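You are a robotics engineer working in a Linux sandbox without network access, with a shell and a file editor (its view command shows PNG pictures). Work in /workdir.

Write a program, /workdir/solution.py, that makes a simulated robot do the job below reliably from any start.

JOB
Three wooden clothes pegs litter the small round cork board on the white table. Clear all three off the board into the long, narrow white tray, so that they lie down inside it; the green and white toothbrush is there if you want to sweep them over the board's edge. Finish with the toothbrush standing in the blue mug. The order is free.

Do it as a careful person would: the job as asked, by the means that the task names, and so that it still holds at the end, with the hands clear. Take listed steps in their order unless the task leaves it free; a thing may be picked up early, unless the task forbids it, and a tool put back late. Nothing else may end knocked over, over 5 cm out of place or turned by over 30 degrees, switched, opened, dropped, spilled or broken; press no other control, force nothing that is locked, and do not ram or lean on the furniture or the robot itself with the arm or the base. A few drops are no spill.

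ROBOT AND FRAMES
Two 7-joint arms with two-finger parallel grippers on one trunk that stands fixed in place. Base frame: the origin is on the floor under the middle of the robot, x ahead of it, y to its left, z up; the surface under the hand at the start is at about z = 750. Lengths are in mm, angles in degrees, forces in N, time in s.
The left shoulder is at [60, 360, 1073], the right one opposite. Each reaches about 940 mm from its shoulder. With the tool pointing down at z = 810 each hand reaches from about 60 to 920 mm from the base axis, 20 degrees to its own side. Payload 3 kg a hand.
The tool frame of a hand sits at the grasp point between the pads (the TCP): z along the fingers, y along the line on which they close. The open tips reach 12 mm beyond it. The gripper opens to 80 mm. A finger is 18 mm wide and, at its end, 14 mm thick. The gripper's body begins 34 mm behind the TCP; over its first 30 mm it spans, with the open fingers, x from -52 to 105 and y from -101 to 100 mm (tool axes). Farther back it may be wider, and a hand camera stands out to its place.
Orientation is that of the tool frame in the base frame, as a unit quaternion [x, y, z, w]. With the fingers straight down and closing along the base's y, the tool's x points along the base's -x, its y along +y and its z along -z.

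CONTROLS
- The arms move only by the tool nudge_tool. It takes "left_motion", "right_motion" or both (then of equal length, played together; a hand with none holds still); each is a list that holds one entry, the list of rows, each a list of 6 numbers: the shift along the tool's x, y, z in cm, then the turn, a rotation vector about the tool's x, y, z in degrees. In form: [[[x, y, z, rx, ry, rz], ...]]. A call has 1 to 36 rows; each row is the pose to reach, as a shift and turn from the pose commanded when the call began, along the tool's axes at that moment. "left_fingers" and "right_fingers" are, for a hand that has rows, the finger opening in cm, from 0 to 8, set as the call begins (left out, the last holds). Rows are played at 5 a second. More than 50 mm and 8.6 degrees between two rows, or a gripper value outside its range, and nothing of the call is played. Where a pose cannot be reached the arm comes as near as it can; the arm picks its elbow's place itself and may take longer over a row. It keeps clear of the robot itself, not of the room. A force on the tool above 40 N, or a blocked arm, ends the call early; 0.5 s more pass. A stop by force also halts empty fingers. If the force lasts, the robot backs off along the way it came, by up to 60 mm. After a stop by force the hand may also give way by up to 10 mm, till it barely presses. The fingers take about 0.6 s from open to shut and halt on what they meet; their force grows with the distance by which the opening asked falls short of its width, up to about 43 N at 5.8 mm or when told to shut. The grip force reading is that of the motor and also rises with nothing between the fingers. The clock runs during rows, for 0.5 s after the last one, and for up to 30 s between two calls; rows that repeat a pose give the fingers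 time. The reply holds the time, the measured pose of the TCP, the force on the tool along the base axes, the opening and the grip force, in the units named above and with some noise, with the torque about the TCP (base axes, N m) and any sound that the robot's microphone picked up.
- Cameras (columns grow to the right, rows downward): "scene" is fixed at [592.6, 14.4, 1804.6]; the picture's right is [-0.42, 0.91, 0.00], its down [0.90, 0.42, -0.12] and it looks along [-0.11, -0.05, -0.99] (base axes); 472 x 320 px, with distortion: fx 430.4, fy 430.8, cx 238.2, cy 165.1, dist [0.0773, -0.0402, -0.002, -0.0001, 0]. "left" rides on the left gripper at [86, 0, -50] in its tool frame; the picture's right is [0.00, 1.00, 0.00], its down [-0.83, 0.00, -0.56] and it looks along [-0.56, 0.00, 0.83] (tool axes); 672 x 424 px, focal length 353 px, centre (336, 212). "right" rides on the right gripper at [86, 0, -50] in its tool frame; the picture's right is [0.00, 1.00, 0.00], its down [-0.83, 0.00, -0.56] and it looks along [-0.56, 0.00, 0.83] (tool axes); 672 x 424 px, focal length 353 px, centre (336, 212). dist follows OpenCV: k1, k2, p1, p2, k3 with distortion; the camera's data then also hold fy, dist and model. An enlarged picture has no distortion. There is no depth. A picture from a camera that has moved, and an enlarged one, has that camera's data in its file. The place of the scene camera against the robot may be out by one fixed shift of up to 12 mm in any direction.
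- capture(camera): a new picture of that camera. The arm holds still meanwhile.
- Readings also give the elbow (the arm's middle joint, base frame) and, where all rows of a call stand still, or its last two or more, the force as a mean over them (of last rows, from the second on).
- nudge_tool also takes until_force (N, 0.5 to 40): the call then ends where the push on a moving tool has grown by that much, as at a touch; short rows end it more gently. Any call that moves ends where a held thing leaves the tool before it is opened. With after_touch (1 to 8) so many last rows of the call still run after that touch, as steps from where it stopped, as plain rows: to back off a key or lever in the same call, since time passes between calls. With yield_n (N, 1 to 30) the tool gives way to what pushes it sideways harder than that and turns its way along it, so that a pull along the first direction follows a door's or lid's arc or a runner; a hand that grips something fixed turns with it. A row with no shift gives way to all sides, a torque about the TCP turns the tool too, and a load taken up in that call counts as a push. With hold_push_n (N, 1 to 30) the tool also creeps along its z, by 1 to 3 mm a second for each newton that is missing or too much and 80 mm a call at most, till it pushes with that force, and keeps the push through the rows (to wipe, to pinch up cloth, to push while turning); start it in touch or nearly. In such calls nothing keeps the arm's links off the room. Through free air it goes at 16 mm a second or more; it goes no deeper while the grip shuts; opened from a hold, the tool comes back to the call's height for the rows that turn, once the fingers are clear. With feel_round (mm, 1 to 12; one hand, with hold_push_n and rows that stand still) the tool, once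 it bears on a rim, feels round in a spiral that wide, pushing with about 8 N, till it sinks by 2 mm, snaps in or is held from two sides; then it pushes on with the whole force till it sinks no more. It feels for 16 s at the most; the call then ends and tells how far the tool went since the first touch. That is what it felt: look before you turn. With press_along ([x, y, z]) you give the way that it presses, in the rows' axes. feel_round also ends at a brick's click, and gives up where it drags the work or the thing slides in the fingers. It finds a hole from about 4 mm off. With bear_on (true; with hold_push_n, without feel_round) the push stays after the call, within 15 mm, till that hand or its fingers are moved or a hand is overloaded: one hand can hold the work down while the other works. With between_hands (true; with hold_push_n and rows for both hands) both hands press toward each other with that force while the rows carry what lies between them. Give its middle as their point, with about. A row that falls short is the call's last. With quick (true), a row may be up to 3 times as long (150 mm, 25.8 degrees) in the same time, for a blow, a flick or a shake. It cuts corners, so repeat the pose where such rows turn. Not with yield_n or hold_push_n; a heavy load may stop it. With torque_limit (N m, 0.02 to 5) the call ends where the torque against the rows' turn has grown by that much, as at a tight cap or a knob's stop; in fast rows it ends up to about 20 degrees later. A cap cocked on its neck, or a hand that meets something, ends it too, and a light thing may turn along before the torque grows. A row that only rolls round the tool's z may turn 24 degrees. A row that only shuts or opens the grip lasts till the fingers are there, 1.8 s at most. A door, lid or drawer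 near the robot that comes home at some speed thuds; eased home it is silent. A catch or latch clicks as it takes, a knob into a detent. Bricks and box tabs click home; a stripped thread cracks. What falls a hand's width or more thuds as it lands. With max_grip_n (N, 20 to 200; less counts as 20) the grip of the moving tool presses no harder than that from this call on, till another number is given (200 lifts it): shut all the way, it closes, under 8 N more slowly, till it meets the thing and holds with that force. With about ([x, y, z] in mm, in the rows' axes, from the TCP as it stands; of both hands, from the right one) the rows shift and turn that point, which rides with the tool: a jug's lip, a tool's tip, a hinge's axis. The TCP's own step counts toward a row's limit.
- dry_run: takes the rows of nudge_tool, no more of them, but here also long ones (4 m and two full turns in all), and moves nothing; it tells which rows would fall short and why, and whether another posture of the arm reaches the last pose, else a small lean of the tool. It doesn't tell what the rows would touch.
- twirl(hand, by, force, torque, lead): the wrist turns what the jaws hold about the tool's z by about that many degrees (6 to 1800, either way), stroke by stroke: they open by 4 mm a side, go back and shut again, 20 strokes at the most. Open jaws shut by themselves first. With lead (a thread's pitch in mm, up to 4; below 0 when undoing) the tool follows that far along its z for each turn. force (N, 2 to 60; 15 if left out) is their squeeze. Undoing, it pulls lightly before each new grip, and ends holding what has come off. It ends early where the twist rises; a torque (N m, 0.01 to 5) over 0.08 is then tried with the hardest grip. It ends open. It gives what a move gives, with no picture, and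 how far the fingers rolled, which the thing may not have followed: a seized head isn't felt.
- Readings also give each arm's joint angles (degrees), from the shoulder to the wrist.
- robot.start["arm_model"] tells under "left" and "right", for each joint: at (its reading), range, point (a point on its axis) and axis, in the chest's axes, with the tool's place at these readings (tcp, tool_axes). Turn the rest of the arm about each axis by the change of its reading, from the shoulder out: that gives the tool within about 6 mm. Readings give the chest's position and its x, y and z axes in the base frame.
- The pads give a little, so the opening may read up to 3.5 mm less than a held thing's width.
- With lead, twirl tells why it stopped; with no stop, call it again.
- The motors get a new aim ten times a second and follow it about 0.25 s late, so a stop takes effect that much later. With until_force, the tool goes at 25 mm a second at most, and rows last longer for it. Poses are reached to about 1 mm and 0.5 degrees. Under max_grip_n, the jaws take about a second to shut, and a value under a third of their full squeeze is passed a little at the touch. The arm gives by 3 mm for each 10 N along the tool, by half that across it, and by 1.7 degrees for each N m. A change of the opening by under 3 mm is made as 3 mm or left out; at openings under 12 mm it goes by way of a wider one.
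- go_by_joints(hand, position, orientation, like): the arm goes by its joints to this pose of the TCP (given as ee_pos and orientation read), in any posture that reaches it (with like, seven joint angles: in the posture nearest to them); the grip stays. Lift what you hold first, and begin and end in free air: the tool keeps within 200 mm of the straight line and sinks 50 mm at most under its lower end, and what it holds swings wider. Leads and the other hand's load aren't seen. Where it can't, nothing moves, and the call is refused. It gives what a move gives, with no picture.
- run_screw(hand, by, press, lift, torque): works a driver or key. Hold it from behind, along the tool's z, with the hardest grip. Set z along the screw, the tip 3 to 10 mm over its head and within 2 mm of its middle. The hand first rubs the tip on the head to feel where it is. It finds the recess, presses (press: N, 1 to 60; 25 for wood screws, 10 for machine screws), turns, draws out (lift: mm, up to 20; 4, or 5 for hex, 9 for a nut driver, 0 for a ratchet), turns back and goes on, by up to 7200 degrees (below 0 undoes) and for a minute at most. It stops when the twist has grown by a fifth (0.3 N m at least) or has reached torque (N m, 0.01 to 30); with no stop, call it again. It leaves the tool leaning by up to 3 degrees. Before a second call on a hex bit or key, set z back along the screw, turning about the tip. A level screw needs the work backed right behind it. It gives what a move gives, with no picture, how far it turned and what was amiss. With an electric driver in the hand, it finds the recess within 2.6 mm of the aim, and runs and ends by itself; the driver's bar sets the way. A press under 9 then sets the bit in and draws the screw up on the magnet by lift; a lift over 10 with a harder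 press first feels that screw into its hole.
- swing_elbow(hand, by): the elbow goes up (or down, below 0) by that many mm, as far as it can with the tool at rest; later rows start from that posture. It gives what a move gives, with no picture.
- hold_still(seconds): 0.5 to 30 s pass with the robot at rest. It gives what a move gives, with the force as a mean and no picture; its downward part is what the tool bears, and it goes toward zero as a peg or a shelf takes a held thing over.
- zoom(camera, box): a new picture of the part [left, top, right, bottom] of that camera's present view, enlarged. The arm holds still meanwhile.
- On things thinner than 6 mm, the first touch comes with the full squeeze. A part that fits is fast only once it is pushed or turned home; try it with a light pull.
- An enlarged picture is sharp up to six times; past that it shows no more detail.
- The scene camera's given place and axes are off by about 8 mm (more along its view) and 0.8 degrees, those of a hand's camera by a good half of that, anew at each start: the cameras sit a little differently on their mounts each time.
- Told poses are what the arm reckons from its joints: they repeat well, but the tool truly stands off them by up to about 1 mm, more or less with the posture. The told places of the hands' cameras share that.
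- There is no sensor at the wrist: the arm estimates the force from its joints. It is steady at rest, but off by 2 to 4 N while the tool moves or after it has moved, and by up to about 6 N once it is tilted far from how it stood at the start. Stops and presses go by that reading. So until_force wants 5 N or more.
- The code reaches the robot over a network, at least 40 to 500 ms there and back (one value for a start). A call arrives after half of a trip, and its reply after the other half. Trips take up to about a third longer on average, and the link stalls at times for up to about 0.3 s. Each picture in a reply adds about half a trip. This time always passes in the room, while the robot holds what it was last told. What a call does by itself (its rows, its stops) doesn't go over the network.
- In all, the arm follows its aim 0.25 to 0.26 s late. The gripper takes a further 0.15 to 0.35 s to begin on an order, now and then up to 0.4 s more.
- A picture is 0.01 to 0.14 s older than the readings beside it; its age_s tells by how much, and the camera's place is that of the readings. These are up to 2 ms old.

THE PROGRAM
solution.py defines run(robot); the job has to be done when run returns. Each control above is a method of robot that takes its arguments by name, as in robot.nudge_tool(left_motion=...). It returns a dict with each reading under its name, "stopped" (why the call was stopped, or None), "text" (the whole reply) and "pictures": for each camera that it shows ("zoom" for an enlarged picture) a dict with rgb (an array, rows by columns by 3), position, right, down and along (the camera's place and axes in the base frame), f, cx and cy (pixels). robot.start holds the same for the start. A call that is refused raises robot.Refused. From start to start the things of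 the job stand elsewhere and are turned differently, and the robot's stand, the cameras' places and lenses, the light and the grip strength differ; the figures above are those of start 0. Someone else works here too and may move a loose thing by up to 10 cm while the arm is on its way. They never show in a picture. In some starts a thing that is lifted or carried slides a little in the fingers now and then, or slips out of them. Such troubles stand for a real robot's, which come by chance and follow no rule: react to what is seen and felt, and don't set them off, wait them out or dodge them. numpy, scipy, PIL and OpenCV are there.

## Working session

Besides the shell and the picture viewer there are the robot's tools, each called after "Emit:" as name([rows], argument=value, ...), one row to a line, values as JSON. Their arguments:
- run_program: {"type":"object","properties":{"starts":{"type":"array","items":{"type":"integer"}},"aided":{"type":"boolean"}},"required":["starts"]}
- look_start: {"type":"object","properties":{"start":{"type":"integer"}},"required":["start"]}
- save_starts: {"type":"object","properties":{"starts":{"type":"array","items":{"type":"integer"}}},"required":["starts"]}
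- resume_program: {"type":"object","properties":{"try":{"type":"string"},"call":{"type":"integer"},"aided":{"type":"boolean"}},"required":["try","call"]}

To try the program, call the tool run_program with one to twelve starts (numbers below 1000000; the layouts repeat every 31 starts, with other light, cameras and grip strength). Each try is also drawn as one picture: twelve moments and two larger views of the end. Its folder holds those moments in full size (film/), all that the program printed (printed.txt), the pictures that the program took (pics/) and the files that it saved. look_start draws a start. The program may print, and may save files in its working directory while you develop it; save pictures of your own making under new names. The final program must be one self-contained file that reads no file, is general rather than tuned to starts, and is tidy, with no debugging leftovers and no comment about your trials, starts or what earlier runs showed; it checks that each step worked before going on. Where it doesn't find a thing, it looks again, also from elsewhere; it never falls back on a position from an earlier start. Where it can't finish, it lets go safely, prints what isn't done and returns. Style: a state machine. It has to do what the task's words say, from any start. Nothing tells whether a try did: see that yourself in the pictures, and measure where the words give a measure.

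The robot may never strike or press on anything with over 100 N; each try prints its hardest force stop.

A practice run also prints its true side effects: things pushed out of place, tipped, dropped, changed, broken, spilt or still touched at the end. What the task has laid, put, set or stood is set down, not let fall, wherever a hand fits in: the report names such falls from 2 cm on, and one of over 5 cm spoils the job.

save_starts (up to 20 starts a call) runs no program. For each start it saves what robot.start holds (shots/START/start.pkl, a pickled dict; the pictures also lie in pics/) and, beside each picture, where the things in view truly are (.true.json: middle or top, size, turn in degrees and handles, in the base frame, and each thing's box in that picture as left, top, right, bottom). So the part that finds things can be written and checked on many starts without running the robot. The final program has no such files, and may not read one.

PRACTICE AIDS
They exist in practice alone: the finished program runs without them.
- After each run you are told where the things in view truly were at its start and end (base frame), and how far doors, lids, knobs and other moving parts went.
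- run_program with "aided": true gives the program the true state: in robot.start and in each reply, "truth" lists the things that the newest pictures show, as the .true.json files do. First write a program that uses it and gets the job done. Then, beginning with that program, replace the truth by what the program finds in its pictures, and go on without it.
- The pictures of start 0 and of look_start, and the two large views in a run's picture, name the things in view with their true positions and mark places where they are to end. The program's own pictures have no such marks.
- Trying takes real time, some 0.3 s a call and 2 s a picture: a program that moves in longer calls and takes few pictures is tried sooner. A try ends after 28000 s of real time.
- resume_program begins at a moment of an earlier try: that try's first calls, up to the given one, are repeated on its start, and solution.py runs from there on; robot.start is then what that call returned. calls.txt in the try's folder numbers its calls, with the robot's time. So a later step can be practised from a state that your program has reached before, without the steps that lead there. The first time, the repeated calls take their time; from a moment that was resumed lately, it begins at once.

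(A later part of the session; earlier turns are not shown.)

```bash
cd /workdir && ls -la . src dev runs && cat src/a_core.py
```

```text
.:
total 96
drwxr-xr-x 10 agent agent  4096 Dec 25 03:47 .
drwxr-xr-x 22 root  root   4096 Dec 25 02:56 ..
drwxr-xr-x  2 agent agent  4096 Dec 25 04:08 __pycache__
drwxr-xr-x  3 agent agent  4096 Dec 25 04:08 dev
drwxr-xr-x  2 agent agent  4096 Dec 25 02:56 pics
drwxr-xr-x 22 agent agent  4096 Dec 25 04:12 runs
drwxr-xr-x 42 agent agent  4096 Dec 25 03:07 shots
-rw-r--r--  1 agent agent 53605 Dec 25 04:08 solution.py
drwxr-xr-x  2 agent agent  4096 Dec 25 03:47 src
drwxr-xr-x  3 agent agent  4096 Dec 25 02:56 start0
drwxr-xr-x  2 agent agent  4096 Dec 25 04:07 view

dev:
total 128
drwxr-xr-x  3 agent agent 4096 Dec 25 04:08 .
drwxr-xr-x 10 agent agent 4096 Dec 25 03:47 ..
-rw-r--r--  1 agent agent 3937 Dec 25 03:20 ba.py
-rw-r--r--  1 agent agent 1799 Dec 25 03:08 base.py
-rwxr-xr-x  1 agent agent  252 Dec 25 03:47 build.sh
-rw-r--r--  1 agent agent  685 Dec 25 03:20 cal.pkl
-rw-r--r--  1 agent agent 1374 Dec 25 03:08 ex1.py
-rw-r--r--  1 agent agent 1184 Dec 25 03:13 ex2.py
-rw-r--r--  1 agent agent 3448 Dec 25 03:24 ex3.py
-rw-r--r--  1 agent agent  847 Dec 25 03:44 f2.py
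-rw-r--r--  1 agent agent  718 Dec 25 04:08 f3.py
-rw-r--r--  1 agent agent 3001 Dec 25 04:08 fake.py
-rw-r--r--  1 agent agent 3604 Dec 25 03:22 fcal.py
-rw-r--r--  1 agent agent 2051 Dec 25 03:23 fcal2.py
-rw-r--r--  1 agent agent 2210 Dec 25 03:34 ik0.py
-rw-r--r--  1 agent agent 1457 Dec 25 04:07 lib.py
-rw-r--r--  1 agent agent 2119 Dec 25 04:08 logger.py
-rw-r--r--  1 agent agent  574 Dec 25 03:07 mont.py
drwxr-xr-x  2 agent agent 4096 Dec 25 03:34 old
-rw-r--r--  1 agent agent 1484 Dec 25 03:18 pad.py
-rw-r--r--  1 agent agent 1028 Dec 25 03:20 pad2.py
-rw-r--r--  1 agent agent 1474 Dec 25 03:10 rect.py
-rw-r--r--  1 agent agent 1087 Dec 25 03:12 rel.py
-rw-r--r--  1 agent agent  247 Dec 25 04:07 show.py
-rw-r--r--  1 agent agent  654 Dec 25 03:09 showlog.py
-rw-r--r--  1 agent agent 5913 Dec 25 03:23 startcal.pkl
-rw-r--r--  1 agent agent 1323 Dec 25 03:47 stub.py
-rw-r--r--  1 agent agent 1581 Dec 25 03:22 t1.py
-rw-r--r--  1 agent agent 1240 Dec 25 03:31 t2.py
-rw-r--r--  1 agent agent 1071 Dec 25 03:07 tab.py
-rw-r--r--  1 agent agent 1288 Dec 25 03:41 truth.py

runs:
total 88
drwxr-xr-x 22 agent agent 4096 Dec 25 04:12 .
drwxr-xr-x 10 agent agent 4096 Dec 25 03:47 ..
drwxr-xr-x  4 agent agent 4096 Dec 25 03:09 003_start0
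drwxr-xr-x  4 agent agent 4096 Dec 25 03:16 004_start18
drwxr-xr-x  4 agent agent 4096 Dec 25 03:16 004_start2
drwxr-xr-x  4 agent agent 4096 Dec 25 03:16 004_start28
drwxr-xr-x  4 agent agent 4096 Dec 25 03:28 005_start10
drwxr-xr-x  4 agent agent 4096 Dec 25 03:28 005_start26
drwxr-xr-x  4 agent agent 4096 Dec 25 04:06 006_start3
drwxr-xr-x  4 agent agent 4096 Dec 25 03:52 006_start30
drwxr-xr-x  4 agent agent 4096 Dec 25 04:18 007_start0
drwxr-xr-x  4 agent agent 4096 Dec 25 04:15 007_start1
drwxr-xr-x  4 agent agent 4096 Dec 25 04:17 007_start13
drwxr-xr-x  4 agent agent 4096 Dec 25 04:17 007_start15
drwxr-xr-x  4 agent agent 4096 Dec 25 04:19 007_start16
drwxr-xr-x  4 agent agent 4096 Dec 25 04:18 007_start17
drwxr-xr-x  4 agent agent 4096 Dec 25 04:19 007_start19
drwxr-xr-x  4 agent agent 4096 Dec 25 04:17 007_start2
drwxr-xr-x  4 agent agent 4096 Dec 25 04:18 007_start28
drwxr-xr-x  4 agent agent 4096 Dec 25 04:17 007_start4
drwxr-xr-x  4 agent agent 4096 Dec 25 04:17 007_start5
drwxr-xr-x  4 agent agent 4096 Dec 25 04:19 007_start6

src:
total 68
drwxr-xr-x  2 agent agent  4096 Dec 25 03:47 .
drwxr-xr-x 10 agent agent  4096 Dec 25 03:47 ..
-rw-r--r--  1 agent agent 18636 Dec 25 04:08 a_core.py
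-rw-r--r--  1 agent agent  4570 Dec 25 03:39 b_camera.py
-rw-r--r--  1 agent agent 12550 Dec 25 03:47 d_plan.py
-rw-r--r--  1 agent agent 13119 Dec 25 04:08 e_job.py
"""Clear the clothes pegs off the cork board into the tray and stand the toothbrush in the mug.

Lengths are in mm and angles in degrees, in the base frame. A pose is [x, y, z, yaw, pitch, roll]
of a tool: with all angles zero the fingers point down and the hand's camera is on the robot's
side; a positive pitch raises the camera's side.
"""
from collections import Counter, namedtuple
from enum import Enum, auto
from itertools import product

import cv2
import numpy as np
from scipy import ndimage
from scipy.optimize import minimize
from scipy.spatial.transform import Rotation

# Sizes of the things, and the heights at which they rest.
TABLE = 750.0
TRAY_FLOOR, TRAY_RIM, TRAY_HALF_LENGTH, TRAY_HALF_WIDTH = 753.0, 773.0, 110.0, 35.0
BOARD_TOP, BOARD_RADIUS = 779.0, 50.0
PEG_COUNT, PEG_SIZE = 3, np.array([72.0, 12.4, 10.0])
MUG_FLOOR, MUG_RIM, MUG_RADIUS, MUG_HANDLE_REACH = 758.0, 845.0, 39.0, 77.0
BRUSH_HALF_LENGTH, BRUSH_AXIS = 95.0, 754.5

# The hand, in its tool frame.
DOWN = np.diag([-1.0, 1.0, -1.0])
CAMERA_AT = np.array([86.4, 0.0, -50.0])
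CAMERA_AXES = np.array([[0, 1, 0], [-0.8268, 0, -0.5625], [-0.5625, 0, 0.8268]]).T
CAMERA_DOWN_PITCH = 34.0
WIDE_OPEN = 80.0
UP = np.array([0.0, 0.0, 1.0, 0.0, 0.0, 0.0])

ROOM_TO_TRAVEL, ROOM_TO_WORK = 15.0, 3.0
TOUCH_FORCE = 7.0


# ---------------------------------------------------------------- geometry

def wrap(angle, middle=0.0):
    """The same angle within half a turn of middle."""
    return (angle - middle + 180.0) % 360.0 - 180.0 + middle


def heading(yaw):
    """Level unit vector(s) at that yaw."""
    a = np.radians(yaw)
    return np.stack([np.cos(a), np.sin(a), np.zeros_like(a)], -1)


def bearing(vector):
    return np.degrees(np.arctan2(vector[..., 1], vector[..., 0]))


def turned(yaw, pitch=0.0, roll=0.0):
    """Rotation matrix (or matrices) from yaw, pitch and roll."""
    angles = np.stack(np.broadcast_arrays(yaw, pitch, roll), -1)
    return Rotation.from_euler('ZYX', angles, degrees=True).as_matrix()


def tool_axes(pose):
    return turned(pose[..., 3], pose[..., 4], pose[..., 5]) @ DOWN


def pose_of(position, axes):
    return np.r_[position, Rotation.from_matrix(axes @ DOWN).as_euler('ZYX', degrees=True)]


def placed(points, pose):
    """Points of the tool frame in the base frame, for one pose or many."""
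    return points @ np.swapaxes(tool_axes(pose), -1, -2) + pose[..., None, :3]


def grid(*values):
    return np.array(list(product(*values)), float)


def balls(radius, xs, ys, zs):
    return grid(xs, ys, zs, [radius])


def steps(way, step=40.0, turn=7.0):
    """Closely spaced poses along a list of poses, with a short rest at each corner."""
    poses = []
    for a, b in zip(way[:-1], way[1:]):
        count = max(np.linalg.norm((b - a)[:3]) / step, np.abs((b - a)[3:]).sum() / turn, 1.0)
        poses.extend(np.linspace(a, b, int(np.ceil(count)) + 1))
    return np.array(poses[1:])


HAND_BALLS = np.concatenate([
    balls(8, [-14, 14], np.linspace(-94, 94, 13), [-42, -70, -102]),
    balls(9, [-43], [-10, 10], [-52, -75]),
    balls(11, [81, 97], [-9, 9], [-52, -72]),
    balls(14, [38, 60], [0], [-84]),
    balls(46, [0], [0], [-140, -180, -225]),
    balls(32, [-45, 45], [-45, 45], [-125])])


def finger_points(opening):
    """Points on the tips and edges of both fingers."""
    tip = grid(np.linspace(-8.8, 8.8, 6), np.linspace(0, 14, 5), [12])
    flanks = [(x, y, z) for x in (-8.8, 0, 8.8)
              for z, thickness in ((5, 14), (-2, 14), (-8, 14), (-16, 20), (-25, 26))
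              for y in (0, thickness)]
    finger = np.r_[tip, flanks] + [0, opening / 2, 0]
    return np.r_[finger, finger * [1, -1, 1]]


class Bar:
    """A long thing: its middle, the yaw of its x axis and how far that axis rises."""

    def __init__(self, centre, yaw, rise=0.0):
        self.centre, self.yaw, self.rise = np.array(centre, float), float(yaw), float(rise)
        self.axes = turned(self.yaw, -self.rise)

    def points(self, own):
        """Points of its own frame in the base frame."""
        return np.asarray(own, float) @ self.axes.T + self.centre

    def own(self, points):
        return (points - self.centre) @ self.axes


class Tray(Bar):
    """The tray. In its frame the straight wall is on the +y side and the bowed one on the -y side."""

    def __init__(self, x, y, yaw):
        super().__init__([x, y, 0.0], yaw)

    @staticmethod
    def bow(x):
        return 0.0019 * x ** 2 - TRAY_HALF_WIDTH

    def depth(self, points):
        """How far points lie inside the line of the rim."""
        x, y, _ = np.moveaxis(self.own(points), -1, 0)
        return np.minimum.reduce([TRAY_HALF_LENGTH - np.abs(x), TRAY_HALF_WIDTH - y, y - self.bow(x)])

    def height(self, points):
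        depth = self.depth(points)
        return np.where(depth < -2, TABLE, np.interp(depth, [1.5, 5.0], [TRAY_RIM, TRAY_FLOOR]))


Mug = namedtuple('Mug', 'centre handle_yaw')
# An upright box with rounded corners; a low one is something that the fingers work in and around.
Solid = namedtuple('Solid', 'x y yaw half_x half_y radius bottom top low', defaults=(False,))


def distance_to(solids, spheres):
    """The gap between each sphere (x, y, z, radius) and the nearest solid."""
    nearest = np.full(spheres.shape[:-1], np.inf)
    for s in solids:
        cos, sin, _ = heading(s.yaw)
        dx, dy = spheres[..., 0] - s.x, spheres[..., 1] - s.y
        a, b = np.abs(dx * cos + dy * sin) - s.half_x, np.abs(dy * cos - dx * sin) - s.half_y
        side = np.hypot(np.maximum(a, 0), np.maximum(b, 0)) + np.minimum(np.maximum(a, b), 0) - s.radius
        over = np.maximum(s.bottom - spheres[..., 2], spheres[..., 2] - s.top)
        gap = np.hypot(np.maximum(side, 0), np.maximum(over, 0)) + np.minimum(np.maximum(side, over), 0)
        nearest = np.minimum(nearest, gap)
    return nearest - spheres[..., 3]


# ---------------------------------------------------------------- the arms

class Arm:
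    """One arm: its kinematics, its latest readings, its moves and its camera."""

    def __init__(self, robot, side):
        self.robot, self.side = robot, side
        model = robot.start['arm_model'][side]
        chest, chest_axes = np.array(robot.start['chest position']), np.array(robot.start['chest axes'])
        self.zero, self.limits = np.radians(model['at']), np.radians(model['range'])
        self.axes = np.array(model['axis']) @ chest_axes
        self.axes /= np.linalg.norm(self.axes, axis=1, keepdims=True)
        self.pivots = np.array(model['point']) @ chest_axes + chest
        self.tcp = np.array(model['tcp']) @ chest_axes + chest
        self.tool = Rotation.from_matrix((np.array(model['tool_axes']) @ chest_axes).T).as_matrix()
        self.shoulder = self.pivots[0]
        self.free_roll = np.sign(self.axes[6, 2]) * np.mean(model['range'][6])
        self.rest = np.array([400.0, np.sign(self.shoulder[1]) * 380.0, 1200.0, 0.0, 0.0, 0.0])
        self.pose = np.zeros(6)
        self.read(robot.start)
        self.first_pose = self.pose
        self.camera_error = calibrate(robot.start['pictures'][side], self.width)

    def read(self, reply):
        axes = Rotation.from_quat(reply[self.side + '_orientation']).as_matrix()
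        pose = pose_of(reply[self.side + '_ee_pos'], axes)
        pose[3] = wrap(pose[3], self.pose[3])
        self.pose = pose
        self.joints = np.radians(reply[self.side + '_joint angles'])
        self.width = reply[self.side + '_width']

    def easy_yaw(self, position):
        """The yaw that leaves the wrist the most roll either way at that place."""
        return bearing(position[..., :3] - self.shoulder) + self.free_roll

    def unwound(self, pose):
        """The same pose with its yaw counted so that the wrist can roll there."""
        return np.r_[pose[:3], wrap(pose[3], self.easy_yaw(pose)), pose[4:]]

    def chain(self, joints):
        """The tool's position and axes, and each joint's axis and pivot."""
        turns = Rotation.from_rotvec(self.axes * (joints - self.zero)[:, None]).as_matrix()
        turn, shift, axes, pivots = np.eye(3), np.zeros(3), [], []
        for axis, pivot, own_turn in zip(self.axes, self.pivots, turns):
            axes.append(turn @ axis)
            pivots.append(turn @ pivot + shift)
            turn = turn @ own_turn
            shift = pivots[-1] - turn @ pivot
        return turn @ self.tcp + shift, turn @ self.tool, np.array(axes), np.array(pivots)

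    def solve(self, joints, poses):
        """Yield the joint angles at each pose, with whether the pose is reached in comfort."""
        low, high = self.limits[:, 0] + np.radians(7), self.limits[:, 1] - np.radians(7)
        low[3], low[5] = np.radians(25), np.radians(10)  # the elbow and the wrist stay bent
        low, high = np.minimum(low, joints - 0.02), np.maximum(high, joints + 0.02)
        for pose, wanted in zip(poses, tool_axes(poses)):
            for _ in range(2):
                tcp, tool, axes, pivots = self.chain(joints)
                jacobian = np.r_[np.cross(axes, tcp - pivots).T / 300, axes.T]
                error = np.r_[(pose[:3] - tcp) / 300, Rotation.from_matrix(wanted @ tool.T).as_rotvec()]
                change = jacobian.T @ np.linalg.solve(jacobian @ jacobian.T + 1e-4 * np.eye(6), error)
                joints = joints + change
            yield joints, np.abs(change).max() < 0.05 and (joints > low).all() and (joints < high).all()

    def follow(self, joints, poses):
        """The joint angles along these poses, or None if one of them is not reached in comfort."""
        track = []
        for joints, reached in self.solve(joints, poses):
            if not reached:
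                return None
            track.append(joints)
        return track

    def reaches(self, pose):
        return list(self.solve(self.zero, steps([self.first_pose, pose], 50.0, 10.0)))[-1][1]

    def link_balls(self, joints):
        """Spheres that enclose the arm from the shoulder to the wrist."""
        _, _, axes, pivots = self.chain(joints)
        wrist = pivots[4]
        thick = np.r_[np.linspace(pivots[0], pivots[2], 4), np.linspace(pivots[3], wrist, 7)]
        thin = [wrist + 45 * axes[5], wrist - 45 * axes[5]]
        return np.r_[np.c_[thick, np.full(11, 70.0)], np.c_[thin, [45.0, 45.0]]]

    def solids(self):
        """The arm as it stands, as obstacles for the other one."""
        hand = np.r_[balls(65, [0], [-70, 0, 70], [-45]), balls(70, [0], [0], [-140, -220]),
                     balls(50, [88], [0], [-60])]
        hand[:, :3] = placed(hand[:, :3], self.pose)
        return [Solid(x, y, 0, 0, 0, r, z - r, z + r)
                for x, y, z, r in np.r_[hand, self.link_balls(self.joints)]]

    def move(self, *way, opening=None, step=40.0, **options):
        """Move through these poses; returns why the move was stopped early, or None."""
        if opening is not None:
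            options[self.side + '_fingers'] = float(opening) / 10
        poses = steps([self.pose, *way], step)
        while len(poses):
            axes = tool_axes(self.pose)
            turns = Rotation.from_matrix(axes.T @ tool_axes(poses[:36])).as_rotvec(degrees=True)
            count = int(np.argmax(np.r_[np.linalg.norm(turns, axis=1) > 160, True]))
            rows = np.c_[(poses[:count, :3] - self.pose[:3]) @ axes / 10, turns[:count]]
            reply = self.robot.nudge_tool(**{self.side + '_motion': [rows.tolist()]}, **options)
            self.read(reply)
            if reply['stopped']:
                return reply['stopped']
            poses = poses[count:]
        return None

    def feel(self, *way, step=5.0):
        """Move slowly through these poses until something is touched; tells whether it was."""
        return self.move(*way, step=step, until_force=TOUCH_FORCE) is not None

    def grip(self, opening):
        """Set the fingers and wait for them."""
        self.move(self.pose, self.pose, opening=opening)

    def near(self, pose, slack=4.0):
        miss = pose - self.pose
        return np.linalg.norm(miss[:3]) < slack and np.abs(miss[3:]).max() < slack

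    def look(self):
        return View(self.robot.capture(camera=self.side)['pictures'][self.side], self.camera_error)


# A move to goal with the fingers that far open and the spheres of load in hand. A leg of work
# goes straight and lets the fingers near the low things; any other may take a way round.
Leg = namedtuple('Leg', 'goal opening work load', defaults=(False, None))


class Room:
    """What is known of the things around the robot, and the ways that keep clear of them."""

    def __init__(self, arms):
        self.arms = arms
        self.tray = self.board = self.mug = self.brush = None
        self.pegs = []
        self.bystanders = [Solid(0, 0, 0, 110, 360, 20, 0, 1100)]

    def solids(self, arm=None):
        """Everything that this arm must keep clear of."""
        solids = [Solid(600, 0, 0, 2000, 2000, 0, 0, TABLE, True), *self.bystanders]
        for other in self.arms:
            if arm is not None and other is not arm:
                solids += other.solids()
        if self.tray is not None:
            solids.append(Solid(*self.tray.centre[:2], self.tray.yaw, 105, 29, 8, 0, TRAY_RIM, True))
        if self.board is not None:
            solids.append(Solid(*self.board[:2], 0, 0, 0, BOARD_RADIUS, 0, BOARD_TOP, True))
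        for peg in self.pegs:
            top = peg.centre[2] + 6 + 36 * abs(peg.axes[2, 0])
            solids.append(Solid(*peg.centre[:2], peg.yaw, 36, 6, 0, 0, top, True))
        if self.brush is not None:
            for x, y, z in self.brush.points(grid(np.linspace(-85, 85, 8), [0], [3])):
                solids.append(Solid(x, y, 0, 0, 0, 12, 0, z + 9, True))
        if self.mug is not None:
            centre, yaw = self.mug
            solids.append(Solid(*centre[:2], 0, 0, 0, MUG_RADIUS, 0, MUG_RIM))
            solids.append(Solid(*(centre + 50 * heading(yaw))[:2], yaw, 17, 3, 11, 0, MUG_RIM - 10))
        return solids

    def clearance(self, arm, poses, leg):
        """The least gap between the hand (with its load) and anything else, at each pose."""
        solids = self.solids(arm)
        slim = finger_points(leg.opening)[::3]
        slim = np.c_[slim, np.zeros(len(slim))]
        if leg.load is not None:
            slim = np.r_[slim, leg.load]
        gaps = []
        for spheres, obstacles in ((HAND_BALLS, solids),
                                   (slim, [s for s in solids if not (leg.work and s.low)])):
            points = placed(spheres[:, :3], poses)
            radii = np.broadcast_to(spheres[:, 3:], (*points.shape[:-1], 1))
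            gaps.append(distance_to(obstacles, np.concatenate([points, radii], -1)).min(-1))
        return np.minimum(*gaps)

    @staticmethod
    def ways(start, leg):
        """Ways from start to the leg's goal, the shortest first."""
        goal = leg.goal
        yield [goal]
        if leg.work:
            return
        least = max(start[2], goal[2])
        for height in [least] + [z for z in (900, 960, 1020, 1080, 1150, 1230) if z > least + 20]:
            out, back = start + UP * (height - start[2]), goal + UP * (height - goal[2])
            yield [out, back, goal]
            yield [back, goal]
            yield [out, np.r_[back[:3], out[3:]], back, goal]
            yield [out, np.r_[out[:3], back[3:]], back, goal]
            for x, y in ((480, (out[1] + back[1]) / 2), (420, 0)):
                nearer = np.r_[x, y, height]
                yield [(start + out) / 2, np.r_[nearer, out[3:]], np.r_[nearer, back[3:]], back, goal]
                yield [out, np.r_[nearer, (out[3] + back[3]) / 2, 5, 0], back, goal]

    def route(self, arm, leg, start=None, joints=None):
        """A clear way for this leg and the joint angles at its end, or None."""
        if start is None:
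            start, joints = arm.pose, arm.joints
        at_start, at_goal = self.clearance(arm, np.array([start, leg.goal]), leg)
        if at_goal < ROOM_TO_WORK:
            return None
        wanted = min(ROOM_TO_WORK if leg.work else ROOM_TO_TRAVEL, at_start - 1, at_goal - 1)
        best, best_gap = None, min(ROOM_TO_WORK, at_start - 1) - 1e-6
        for way in self.ways(start, leg):
            poses = steps([start, *way], 25.0)
            gap = self.clearance(arm, poses, leg).min()
            track = arm.follow(joints, poses) if gap > best_gap else None
            if track is None:
                continue
            links = np.array([arm.link_balls(q)[4:] for q in track])
            gap = min(gap, distance_to(self.solids(arm), links).min())
            if gap > best_gap:
                best, best_gap = (way, track[-1]), gap
            if gap >= wanted:
                break
        return best

    def feasible(self, arm, legs):
        """Whether the arm can make these legs one after the other."""
        if any(self.clearance(arm, leg.goal, leg) < ROOM_TO_WORK or not arm.reaches(leg.goal) for leg in legs[::-1]):
            return False
        pose, joints = arm.pose, arm.joints
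        for leg in legs:
            found = self.route(arm, leg, pose, joints)
            if found is None:
                return False
            pose, joints = leg.goal, found[1]
        return True


class Relief:
    """A map of heights about a place, a little widened: how low fingers and pegs can go."""
    REACH = 320

    def __init__(self, room, middle, without=None):
        self.corner = np.round(middle[:2]) - self.REACH
        x, y = np.mgrid[:2 * self.REACH, :2 * self.REACH] + self.corner[:, None, None]
        points = np.stack([x, y, np.zeros_like(x)], -1)
        fixed = np.full(x.shape, TABLE)
        if room.tray is not None:
            fixed = room.tray.height(points)
            fixed[np.hypot(x - room.board[0], y - room.board[1]) < BOARD_RADIUS] = BOARD_TOP
        self.fixed = ndimage.grey_dilation(fixed, footprint=np.hypot(*np.mgrid[-2:3, -2:3]) <= 2)
        self.all = self.fixed.copy()
        for peg in room.pegs:
            if peg is not without:
                top = peg.points(grid(np.arange(-37, 37.1, 0.5), np.arange(-7, 7.1, 0.5), [5]))
                np.maximum.at(self.all, self.cells(top), top[:, 2])

    def cells(self, points):
        cells = np.clip(np.rint(points[..., :2] - self.corner).astype(int), 0, 2 * self.REACH - 1)
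        return cells[..., 0], cells[..., 1]

    def lift(self, points, pegs=True):
        """How far each set of points must rise to be clear (below zero: how far it could sink)."""
        return ((self.all if pegs else self.fixed)[self.cells(points)] - points[..., 2]).max(-1)
```

```bash
cd /workdir && cat src/b_camera.py src/d_plan.py
```

```text
# ---------------------------------------------------------------- the hand cameras

# The outline of a finger pad as its camera sees it: x, y from the pad's face, and z.
PAD_OUTLINE = np.array([
    (8.9, -0.1, 10.3), (9.2, 9.3, 10.2), (9.5, 9.2, -5.1), (9.1, 7.8, -5.6), (-7.1, 7.6, -5.7),
    (-7.7, -0.3, -5.2), (-8.5, 0.0, 1.6), (-4.9, 0.1, 1.9), (-8.5, 0.0, 6.2), (-8.9, 0.2, 8.6),
    (-6.7, -0.1, 11.4), (-2.5, -0.1, 12.8), (2.3, 0.3, 11.0), (3.0, 0.0, 12.6), (6.3, -0.2, 12.2)])


def sample(image, pixels, outside=np.nan):
    """The image's values at pixels (column, row), interpolated."""
    return ndimage.map_coordinates(image, [pixels[..., 1], pixels[..., 0]], order=1, cval=outside)


def calibrate(picture, opening):
    """The shift and turn of a hand camera on its mount, from where it sees the open pads."""
    grey = cv2.GaussianBlur(picture['rgb'].astype(np.float32).mean(2), (0, 0), 0.7) + 20
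    points, ahead, sides = [], [], []
    for side in (-1, 1):
        corners = (PAD_OUTLINE + [0, opening / 2, 0]) * [1, side, 1]
        for a, b in zip(corners, np.roll(corners, -1, 0)):
            count = int(np.linalg.norm(b - a))
            if count >= 3:
                points.extend(np.linspace(a, b, count + 1)[1:-1])
                ahead.extend(np.linspace(a, b, count + 1)[2:])
                sides.extend([side] * (count - 1))
    points, ahead = ((np.array(p) - CAMERA_AT) @ CAMERA_AXES for p in (points, ahead))

    def pixels(seen):
        return seen[..., :2] / seen[..., 2:] * picture['f'] + [picture['cx'] - 0.5, picture['cy'] - 0.5]

    def outline(error):
        return pixels((points - error[:3]) @ Rotation.from_rotvec(error[3:], degrees=True).as_matrix())

    tangents = pixels(ahead) - pixels(points)
    outward = tangents[:, ::-1] * [1, -1] * (np.array(sides) / np.linalg.norm(tangents, axis=1))[:, None]
    shifts = grid(np.arange(-10, 10.1, 0.6), np.arange(-10, 10.1, 0.6), np.arange(-21, 21.1, 1.5))
    at, out = pixels(points[::3] - shifts[:, None]), 3 * outward[::3]
    contrast = np.clip(np.log(sample(grey, at + out) / sample(grey, at - out)), -0.4, 0.4)
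    error = np.r_[shifts[np.nan_to_num(contrast, nan=0.1).mean(1).argmax()], 0, 0, 0]
    usual = np.array([8, 8, 12, 0.3, 0.3, 0.3])
    for reach in (5, 3, 2, 2):
        at, offsets = outline(error), np.arange(-reach, reach + 0.01, 0.25)
        line, out = at[:, None] + offsets[:, None] * outward[:, None], 0.75 * outward[:, None]
        edge = np.nan_to_num(sample(grey, line + out) - sample(grey, line - out))
        found = (edge.max(1) > 6) & (edge.argmax(1) % (len(offsets) - 1) > 0)
        peak = np.clip(edge - 0.7 * edge.max(1, keepdims=True), 0, None) + 1e-9
        miss = (peak * offsets).sum(1) / peak.sum(1)
        slopes = np.stack([((outline(error + d) - at) * outward).sum(1) for d in 1e-3 * np.eye(6)], 1) * 1e3
        weight = found / np.hypot(1, 3 * miss / reach)
        error = error + np.linalg.lstsq(np.r_[slopes * weight[:, None], np.diag(1 / usual)],
                                        np.r_[miss * weight, -error / usual], rcond=None)[0]
    return error if (found & (np.abs(miss) < 1)).mean() > 0.4 else np.zeros(6)


class View:
    """A picture of a hand camera, with the camera's corrected place."""

    def __init__(self, picture, error):
        told = Rotation.from_matrix(np.stack([picture[k] for k in ('right', 'down', 'along')], 1))
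        self.position = np.array(picture['position']) + told.apply(error[:3])
        self.axes = (told * Rotation.from_rotvec(error[3:], degrees=True)).as_matrix()
        self.focal, self.middle = picture['f'], np.array([picture['cx'], picture['cy']]) - 0.5
        self.rgb = picture['rgb'].astype(np.float32)

    def pixels(self, points):
        seen = (points - self.position) @ self.axes
        return seen[..., :2] / np.maximum(seen[..., 2:], 1.0) * self.focal + self.middle

    def on_level(self, pixels, z):
        """Where the rays through these pixels meet the level z."""
        rays = np.concatenate([(pixels - self.middle) / self.focal, np.ones_like(pixels[..., :1])], -1)
        rays = rays @ self.axes.T
        return self.position + rays * (z - self.position[2]) / np.minimum(rays[..., 2:], -1e-3)


def view_pose(target, distance, yaw, pitch=CAMERA_DOWN_PITCH):
    """The pose from which the hand camera has target in the middle of what the fingers leave free."""
    pose = np.array([0.0, 0.0, 0.0, yaw, pitch, 0.0])
    pose[:3] = target - tool_axes(pose) @ (CAMERA_AT + CAMERA_AXES @ [0, -0.12 * distance, distance])
    return pose


# ---------------------------------------------------------------- choosing grasps and places

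# How a peg is held: the tool's place and axes in the peg's frame, the opening before the grasp,
# the width gripped, and how far the fingers slide along the peg from beyond its end.
Hold = namedtuple('Hold', 'at axes opening width slide cost')
PegPlan = namedtuple('PegPlan', 'peg hold hover entry grasp lifted over down fall')
BrushPlan = namedtuple('BrushPlan', 'opening hover grasp lifted')
StandPlan = namedtuple('StandPlan', 'above down back')
RELEASE_GAP, BRUSH_RELEASE = 6.0, 26.0


def lowest_point(axes, opening):
    return (finger_points(opening) @ axes[2]).min()


def pinch_point(pitch):
    """The middle of the part of the pads that meets a thin, lying thing."""
    return np.array([-np.clip(pitch / 5, -6, 6), 0.0, 9.0])


def awkwardness(arm, pose):
    roll = abs(pose[3] - arm.easy_yaw(pose))
    return (roll / 90) ** 2 + max(roll - 140, 0) / 2


def peg_holds():
    """All ways to hold a peg: by its two ends, across it, or across one end coming from beyond it."""
    ways = [(90, 0, WIDE_OPEN, PEG_SIZE[0], 0, 0.0)]
    ways += [(0, at, 20.0, PEG_SIZE[1], 0, 8 + abs(at) / 30) for at in (0, -12, 12, -24, 24, -33, 33)]
    ways += [(0, at, 20.0, PEG_SIZE[1], np.sign(at) * 17, 14.0) for at in (-33, 33)]
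    for (yaw, at, opening, width, slide, cost), flip, pitch in product(ways, (0, 180), (0, 15, -15, 28)):
        axes = turned(yaw + flip, pitch) @ DOWN
        position = [at, 0, 0] - axes @ pinch_point(pitch)
        position[2] = 2 - PEG_SIZE[2] / 2 - lowest_point(axes, opening)
        yield Hold(position, axes, opening, width, slide, cost + abs(pitch) / 6)


def peg_grasp(arm, relief, peg, hold):
    """The poses at which the fingers come down and shut, or None if they would find no room."""
    grasp = arm.unwound(pose_of(peg.points(hold.at), peg.axes @ hold.axes))
    entry = grasp + np.r_[hold.slide * peg.axes[:, 0], 0, 0, 0]
    fingers = finger_points(hold.opening)
    lift = 1 + max(relief.lift(placed(fingers, entry)),
                   relief.lift(placed(np.r_[fingers, finger_points(hold.width)], grasp), pegs=not hold.slide))
    if lift > 3 or max(abs(grasp[4]), abs(grasp[5])) > 50:
        return None
    return entry + UP * max(lift, 0), grasp + UP * max(lift, 0)


def peg_places(room, relief, hold):
    """Where a peg so held can be laid flat in the tray, the best first: (tool pose, fall, cost)."""
    tray = room.tray
    x, y, skew, flip = grid(np.arange(-66, 67, 4), np.arange(-24, 25), (0, -2, 2, -4, 4, -8, 8, -15, 15), (0, 180)).T
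    spots = np.c_[tray.points(np.c_[x, y, np.full(len(x), TRAY_FLOOR + PEG_SIZE[2] / 2)]), tray.yaw + skew + flip]
    cost = 0.4 * (24 - y) + 0.2 * np.abs(skew) + 0.03 * np.abs(x)

    def at_spots(points):
        return points @ np.swapaxes(turned(spots[:, 3]), 1, 2) + spots[:, None, :3]

    underside = at_spots(grid(np.linspace(-36, 36, 11), [-6.2, 0, 6.2], [-PEG_SIZE[2] / 2]))
    free = (relief.lift(underside) < 0.5) & (tray.depth(underside).min(1) > 0)
    spots, cost = spots[free], cost[free]
    if not free.any():
        return np.zeros((0, 6)), cost, cost
    fingers = np.r_[finger_points(hold.width), finger_points(hold.width + RELEASE_GAP)] @ hold.axes.T + hold.at
    fall = np.maximum(relief.lift(at_spots(fingers)) + 0.5, 0)
    poses = np.c_[at_spots(hold.at[None])[:, 0], np.tile(pose_of(hold.at, hold.axes)[3:], (len(spots), 1))]
    poses[:, 2] += fall
    poses[:, 3] += spots[:, 3]
    order = [i for i in np.argsort(cost + fall) if fall[i] < 19]
    return poses[order], fall[order], (cost + fall)[order]


def plan_peg(room, arm, pegs):
    """How this arm best takes one of these pegs and lays it in the tray, or None."""
    options = []
    for rank, peg in enumerate(pegs):
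        relief, tray_relief = Relief(room, peg.centre, peg), Relief(room, room.tray.centre, peg)
        for hold in peg_holds():
            poses = peg_grasp(arm, relief, peg, hold)
            if poses and room.clearance(arm, poses[1], Leg(poses[1], hold.opening, True)) > ROOM_TO_WORK:
                cost = hold.cost + 0.1 * rank + awkwardness(arm, poses[1])
                options.append((cost, peg, hold, *poses, tray_relief))
    best, best_cost = None, np.inf
    for cost, peg, hold, entry, grasp, relief in sorted(options, key=lambda o: o[0])[:24]:
        if cost >= best_cost - (best.fall if best and best.fall < 10 else 0) - 1e-6:
            break
        downs, falls, costs = (a[:600] for a in peg_places(room, relief, hold))
        if not len(downs):
            continue
        released = hold.width + RELEASE_GAP
        downs[:, 3] = wrap(downs[:, 3], arm.easy_yaw(downs))
        gaps = room.clearance(arm, downs, Leg(None, released, True))
        usable = np.array([i for i in np.argsort(costs + np.maximum(10 - gaps, 0)) if gaps[i] > ROOM_TO_WORK], int)
        turns = np.abs(downs[usable, 3] - grasp[3])
        for group in (usable[turns < 90], usable[turns >= 90]):
            if not len(group) or cost + falls[group[0]] >= best_cost:
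                continue
            down, fall = downs[group[0]], falls[group[0]]
            height = relief.all.max() + 6 + PEG_SIZE[2] / 2 + hold.at[2]
            over, lifted = down + UP * (height - down[2]), grasp + UP * max(height - grasp[2], 10)
            plan = PegPlan(peg, hold, entry + UP * 55, entry, grasp, lifted, over, down, fall)
            legs = [Leg(plan.hover, hold.opening), Leg(entry, hold.opening, True), Leg(grasp, hold.opening, True),
                    Leg(lifted, hold.width, True), Leg(over, hold.width), Leg(down, released, True)]
            if room.feasible(arm, legs):
                best, best_cost = plan, cost + fall
                break
    return best


def held_brush(brush, pose):
    """The brush in the frame of a tool at this pose."""
    axes = tool_axes(pose)
    along = brush.axes[:, 0] @ axes
    return Bar((brush.centre - pose[:3]) @ axes, bearing(along), np.degrees(np.arcsin(along[2])))


def brush_balls(held):
    return np.c_[held.points(grid(np.linspace(-88, 88, 12), [0], [0])), np.full(12, 7.0)]


def brush_grasps(room, arm, brush, ways):
    """Grasps of the lying brush that leave the hand room, the best first: (BrushPlan, brush in hand).

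    ways lists (place along the brush, pitch, twist against the brush, shift aside, cost). Shutting
    fingers swing and slide the brush in line with themselves."""
    relief, options = Relief(room, brush.centre), []
    for along, pitch, twist, aside, cost in ways:
        skew = np.radians(wrap(2 * twist) / 2)
        opening = max(2 * (abs(aside) + 9 * abs(np.tan(skew)) + 7 / np.cos(skew) + 9), 40)
        axes = turned(brush.yaw + twist, pitch) @ DOWN
        spot = brush.points([along, 0, 0])
        position = spot + axes @ ([0, aside, 0] - pinch_point(pitch))
        position[2] = max(spot[2] - BRUSH_AXIS, 0) + TABLE + 1 - lowest_point(axes, opening)
        grasp = arm.unwound(pose_of(position, axes))
        if opening > WIDE_OPEN or relief.lift(placed(np.r_[finger_points(opening), finger_points(10)], grasp)) > 0:
            continue
        lined_up = Bar([0, 0, 0], brush.yaw + np.degrees(skew), brush.rise)
        lined_up.centre = spot + aside * axes[:, 1] - along * lined_up.axes[:, 0]
        options.append((cost + awkwardness(arm, grasp), opening, grasp, held_brush(lined_up, grasp)))
    if options:
        gaps = room.clearance(arm, np.array([o[2] for o in options]), Leg(None, 60.0, True))
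        for i in np.argsort([o[0] + max(0, 7 - gap) for o, gap in zip(options, gaps)]):
            _, opening, grasp, held = options[i]
            if gaps[i] > ROOM_TO_WORK:
                yield BrushPlan(opening, grasp + UP * 60, grasp, grasp + UP * 30), held


def pick_legs(plan):
    return [Leg(plan.hover, plan.opening), Leg(plan.grasp, plan.opening, True), Leg(plan.lifted, 10.0, True)]


def stand_plans(room, arm, held):
    """Ways to stand the held brush in the mug, handle down and leaning towards the rim, the best first."""
    foot, options = held.points([-BRUSH_HALF_LENGTH, 0, 0]), []
    for yaw, lean in product(np.arange(0, 360, 15.0), (20, 14, 26)):
        down = np.array([*room.mug.centre[:2], MUG_FLOOR, yaw, lean - held.rise - 90, 0])
        reach = MUG_RADIUS - 12 - (MUG_RIM - MUG_FLOOR) * np.tan(np.radians(lean))
        down[:3] += reach * heading(yaw) - tool_axes(down) @ foot
        down = arm.unwound(down)
        gap = room.clearance(arm, down, Leg(down, BRUSH_RELEASE, True))
        if gap > ROOM_TO_WORK:
            above = down + UP * (MUG_RIM - MUG_FLOOR + 20)
            back = down + np.r_[-70 * tool_axes(down)[:, 2], 0, 0, 0]
            facing = abs(wrap(yaw - bearing(down - np.r_[arm.shoulder, 0, 0, 0])))
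            cost = abs(facing - 55) / 40 + awkwardness(arm, down) + abs(lean - 20) / 6 + max(0, 8 - gap)
            options.append((cost, StandPlan(above, down, back)))
    return [plan for _, plan in sorted(options, key=lambda o: o[0])]


def stand_legs(plan, held):
    return [Leg(plan.above, 10.0, False, brush_balls(held)),
            Leg(plan.down, BRUSH_RELEASE, True), Leg(plan.back, BRUSH_RELEASE, True)]


def plan_stand(room, arm, held, before=()):
    """The best way for this arm to stand the held brush in the mug after these legs, or None."""
    plans = stand_plans(room, arm, held)[:30]
    return next((plan for plan in plans if room.feasible(arm, [*before, *stand_legs(plan, held)])), None)


def plan_brush(room, arm, brush):
    """A grasp by the neck after which this arm can stand the brush in the mug, or None."""
    ways = [(along, pitch, twist, aside, abs(along - 25) / 8 + abs(pitch - 28) / 4 + abs(twist) / 8 + abs(aside) / 5)
            for along, pitch, twist, aside in product((25, 38), (28, 18), (0, -15, 15, -30, 30), (0, -12, 12))]
    tried = set()
    for plan, held in brush_grasps(room, arm, brush, ways):
        kind = tuple(np.round(plan.grasp[3:5]))
        if kind not in tried:
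            tried.add(kind)
            if room.feasible(arm, pick_legs(plan)):
                return (plan, held) if plan_stand(room, arm, held, pick_legs(plan)) else None
    return None


def open_spots(room, away_from=None):
    """Free places for the brush to lie, its handle towards the robot, the best first."""
    solids, spots = room.solids()[1:], []
    for x, y, yaw in product(range(380, 541, 40), range(-240, 241, 40), (0, -30, 30, -60, 60)):
        spot = Bar([x, y, BRUSH_AXIS], yaw)
        around = spot.points(np.r_[grid([-95, -50, 0, 50, 95], [0], [0]), grid([30, 100], [-70, 70], [70]), [[170, 0, 190]]])
        gap = distance_to(solids, np.c_[around, np.zeros(len(around))]).min()
        if gap > 30 and (away_from is None or np.linalg.norm(spot.centre - away_from.centre) > 35
                         or abs(wrap(yaw - away_from.yaw)) > 35):
            spots.append((max(0, 80 - gap) / 8 + abs(yaw) / 25 + np.hypot(x - 440, y) / 60, spot))
    return [spot for _, spot in sorted(spots, key=lambda s: s[0])[:8]]


def plan_lay(room, arm, held, spots, before=()):
    """The pose that lays the held brush down level at one of these spots after these legs, or None."""
    along = held.axes[:, 0]
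    pitch = np.degrees(np.arctan(along[2] / along[0]))
    for spot in spots:
        down = np.array([0, 0, 0, spot.yaw + (180 if along[0] > 0 else 0), pitch, 0.0])
        down[:3] = spot.centre - placed(held.centre[None], down)[0]
        down[2] = max(down[2], TABLE + 1 - lowest_point(tool_axes(down), 40.0))
        down = arm.unwound(down)
        if room.feasible(arm, [*before, Leg(down + UP * 30, 10.0, False, brush_balls(held)), Leg(down, 40.0, True)]):
            return down
    return None


def plan_shift(room, arm, brush):
    """A grasp anywhere on the brush after which this arm can lay it in the open, or None."""
    spots = open_spots(room, brush)
    ways = [(along, pitch, twist + flip, aside, abs(along + 10) / 25 + abs(pitch) / 12 + abs(twist) / 10 + abs(aside) / 6)
            for along, pitch, twist, flip, aside
            in product((-10, 20, -40, 45, -70), (0, 20, -12), (0, -25, 25, -50, 50), (0, 180), (0, -20, 20))]
    tried = set()
    for plan, held in brush_grasps(room, arm, brush, ways):
        kind = tuple(np.round(plan.grasp[3:5]))
        if kind not in tried and len(tried) < 12:
            tried.add(kind)
            if room.feasible(arm, pick_legs(plan)) and plan_lay(room, arm, held, spots, pick_legs(plan)) is not None:
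                return plan, held
    return None
```

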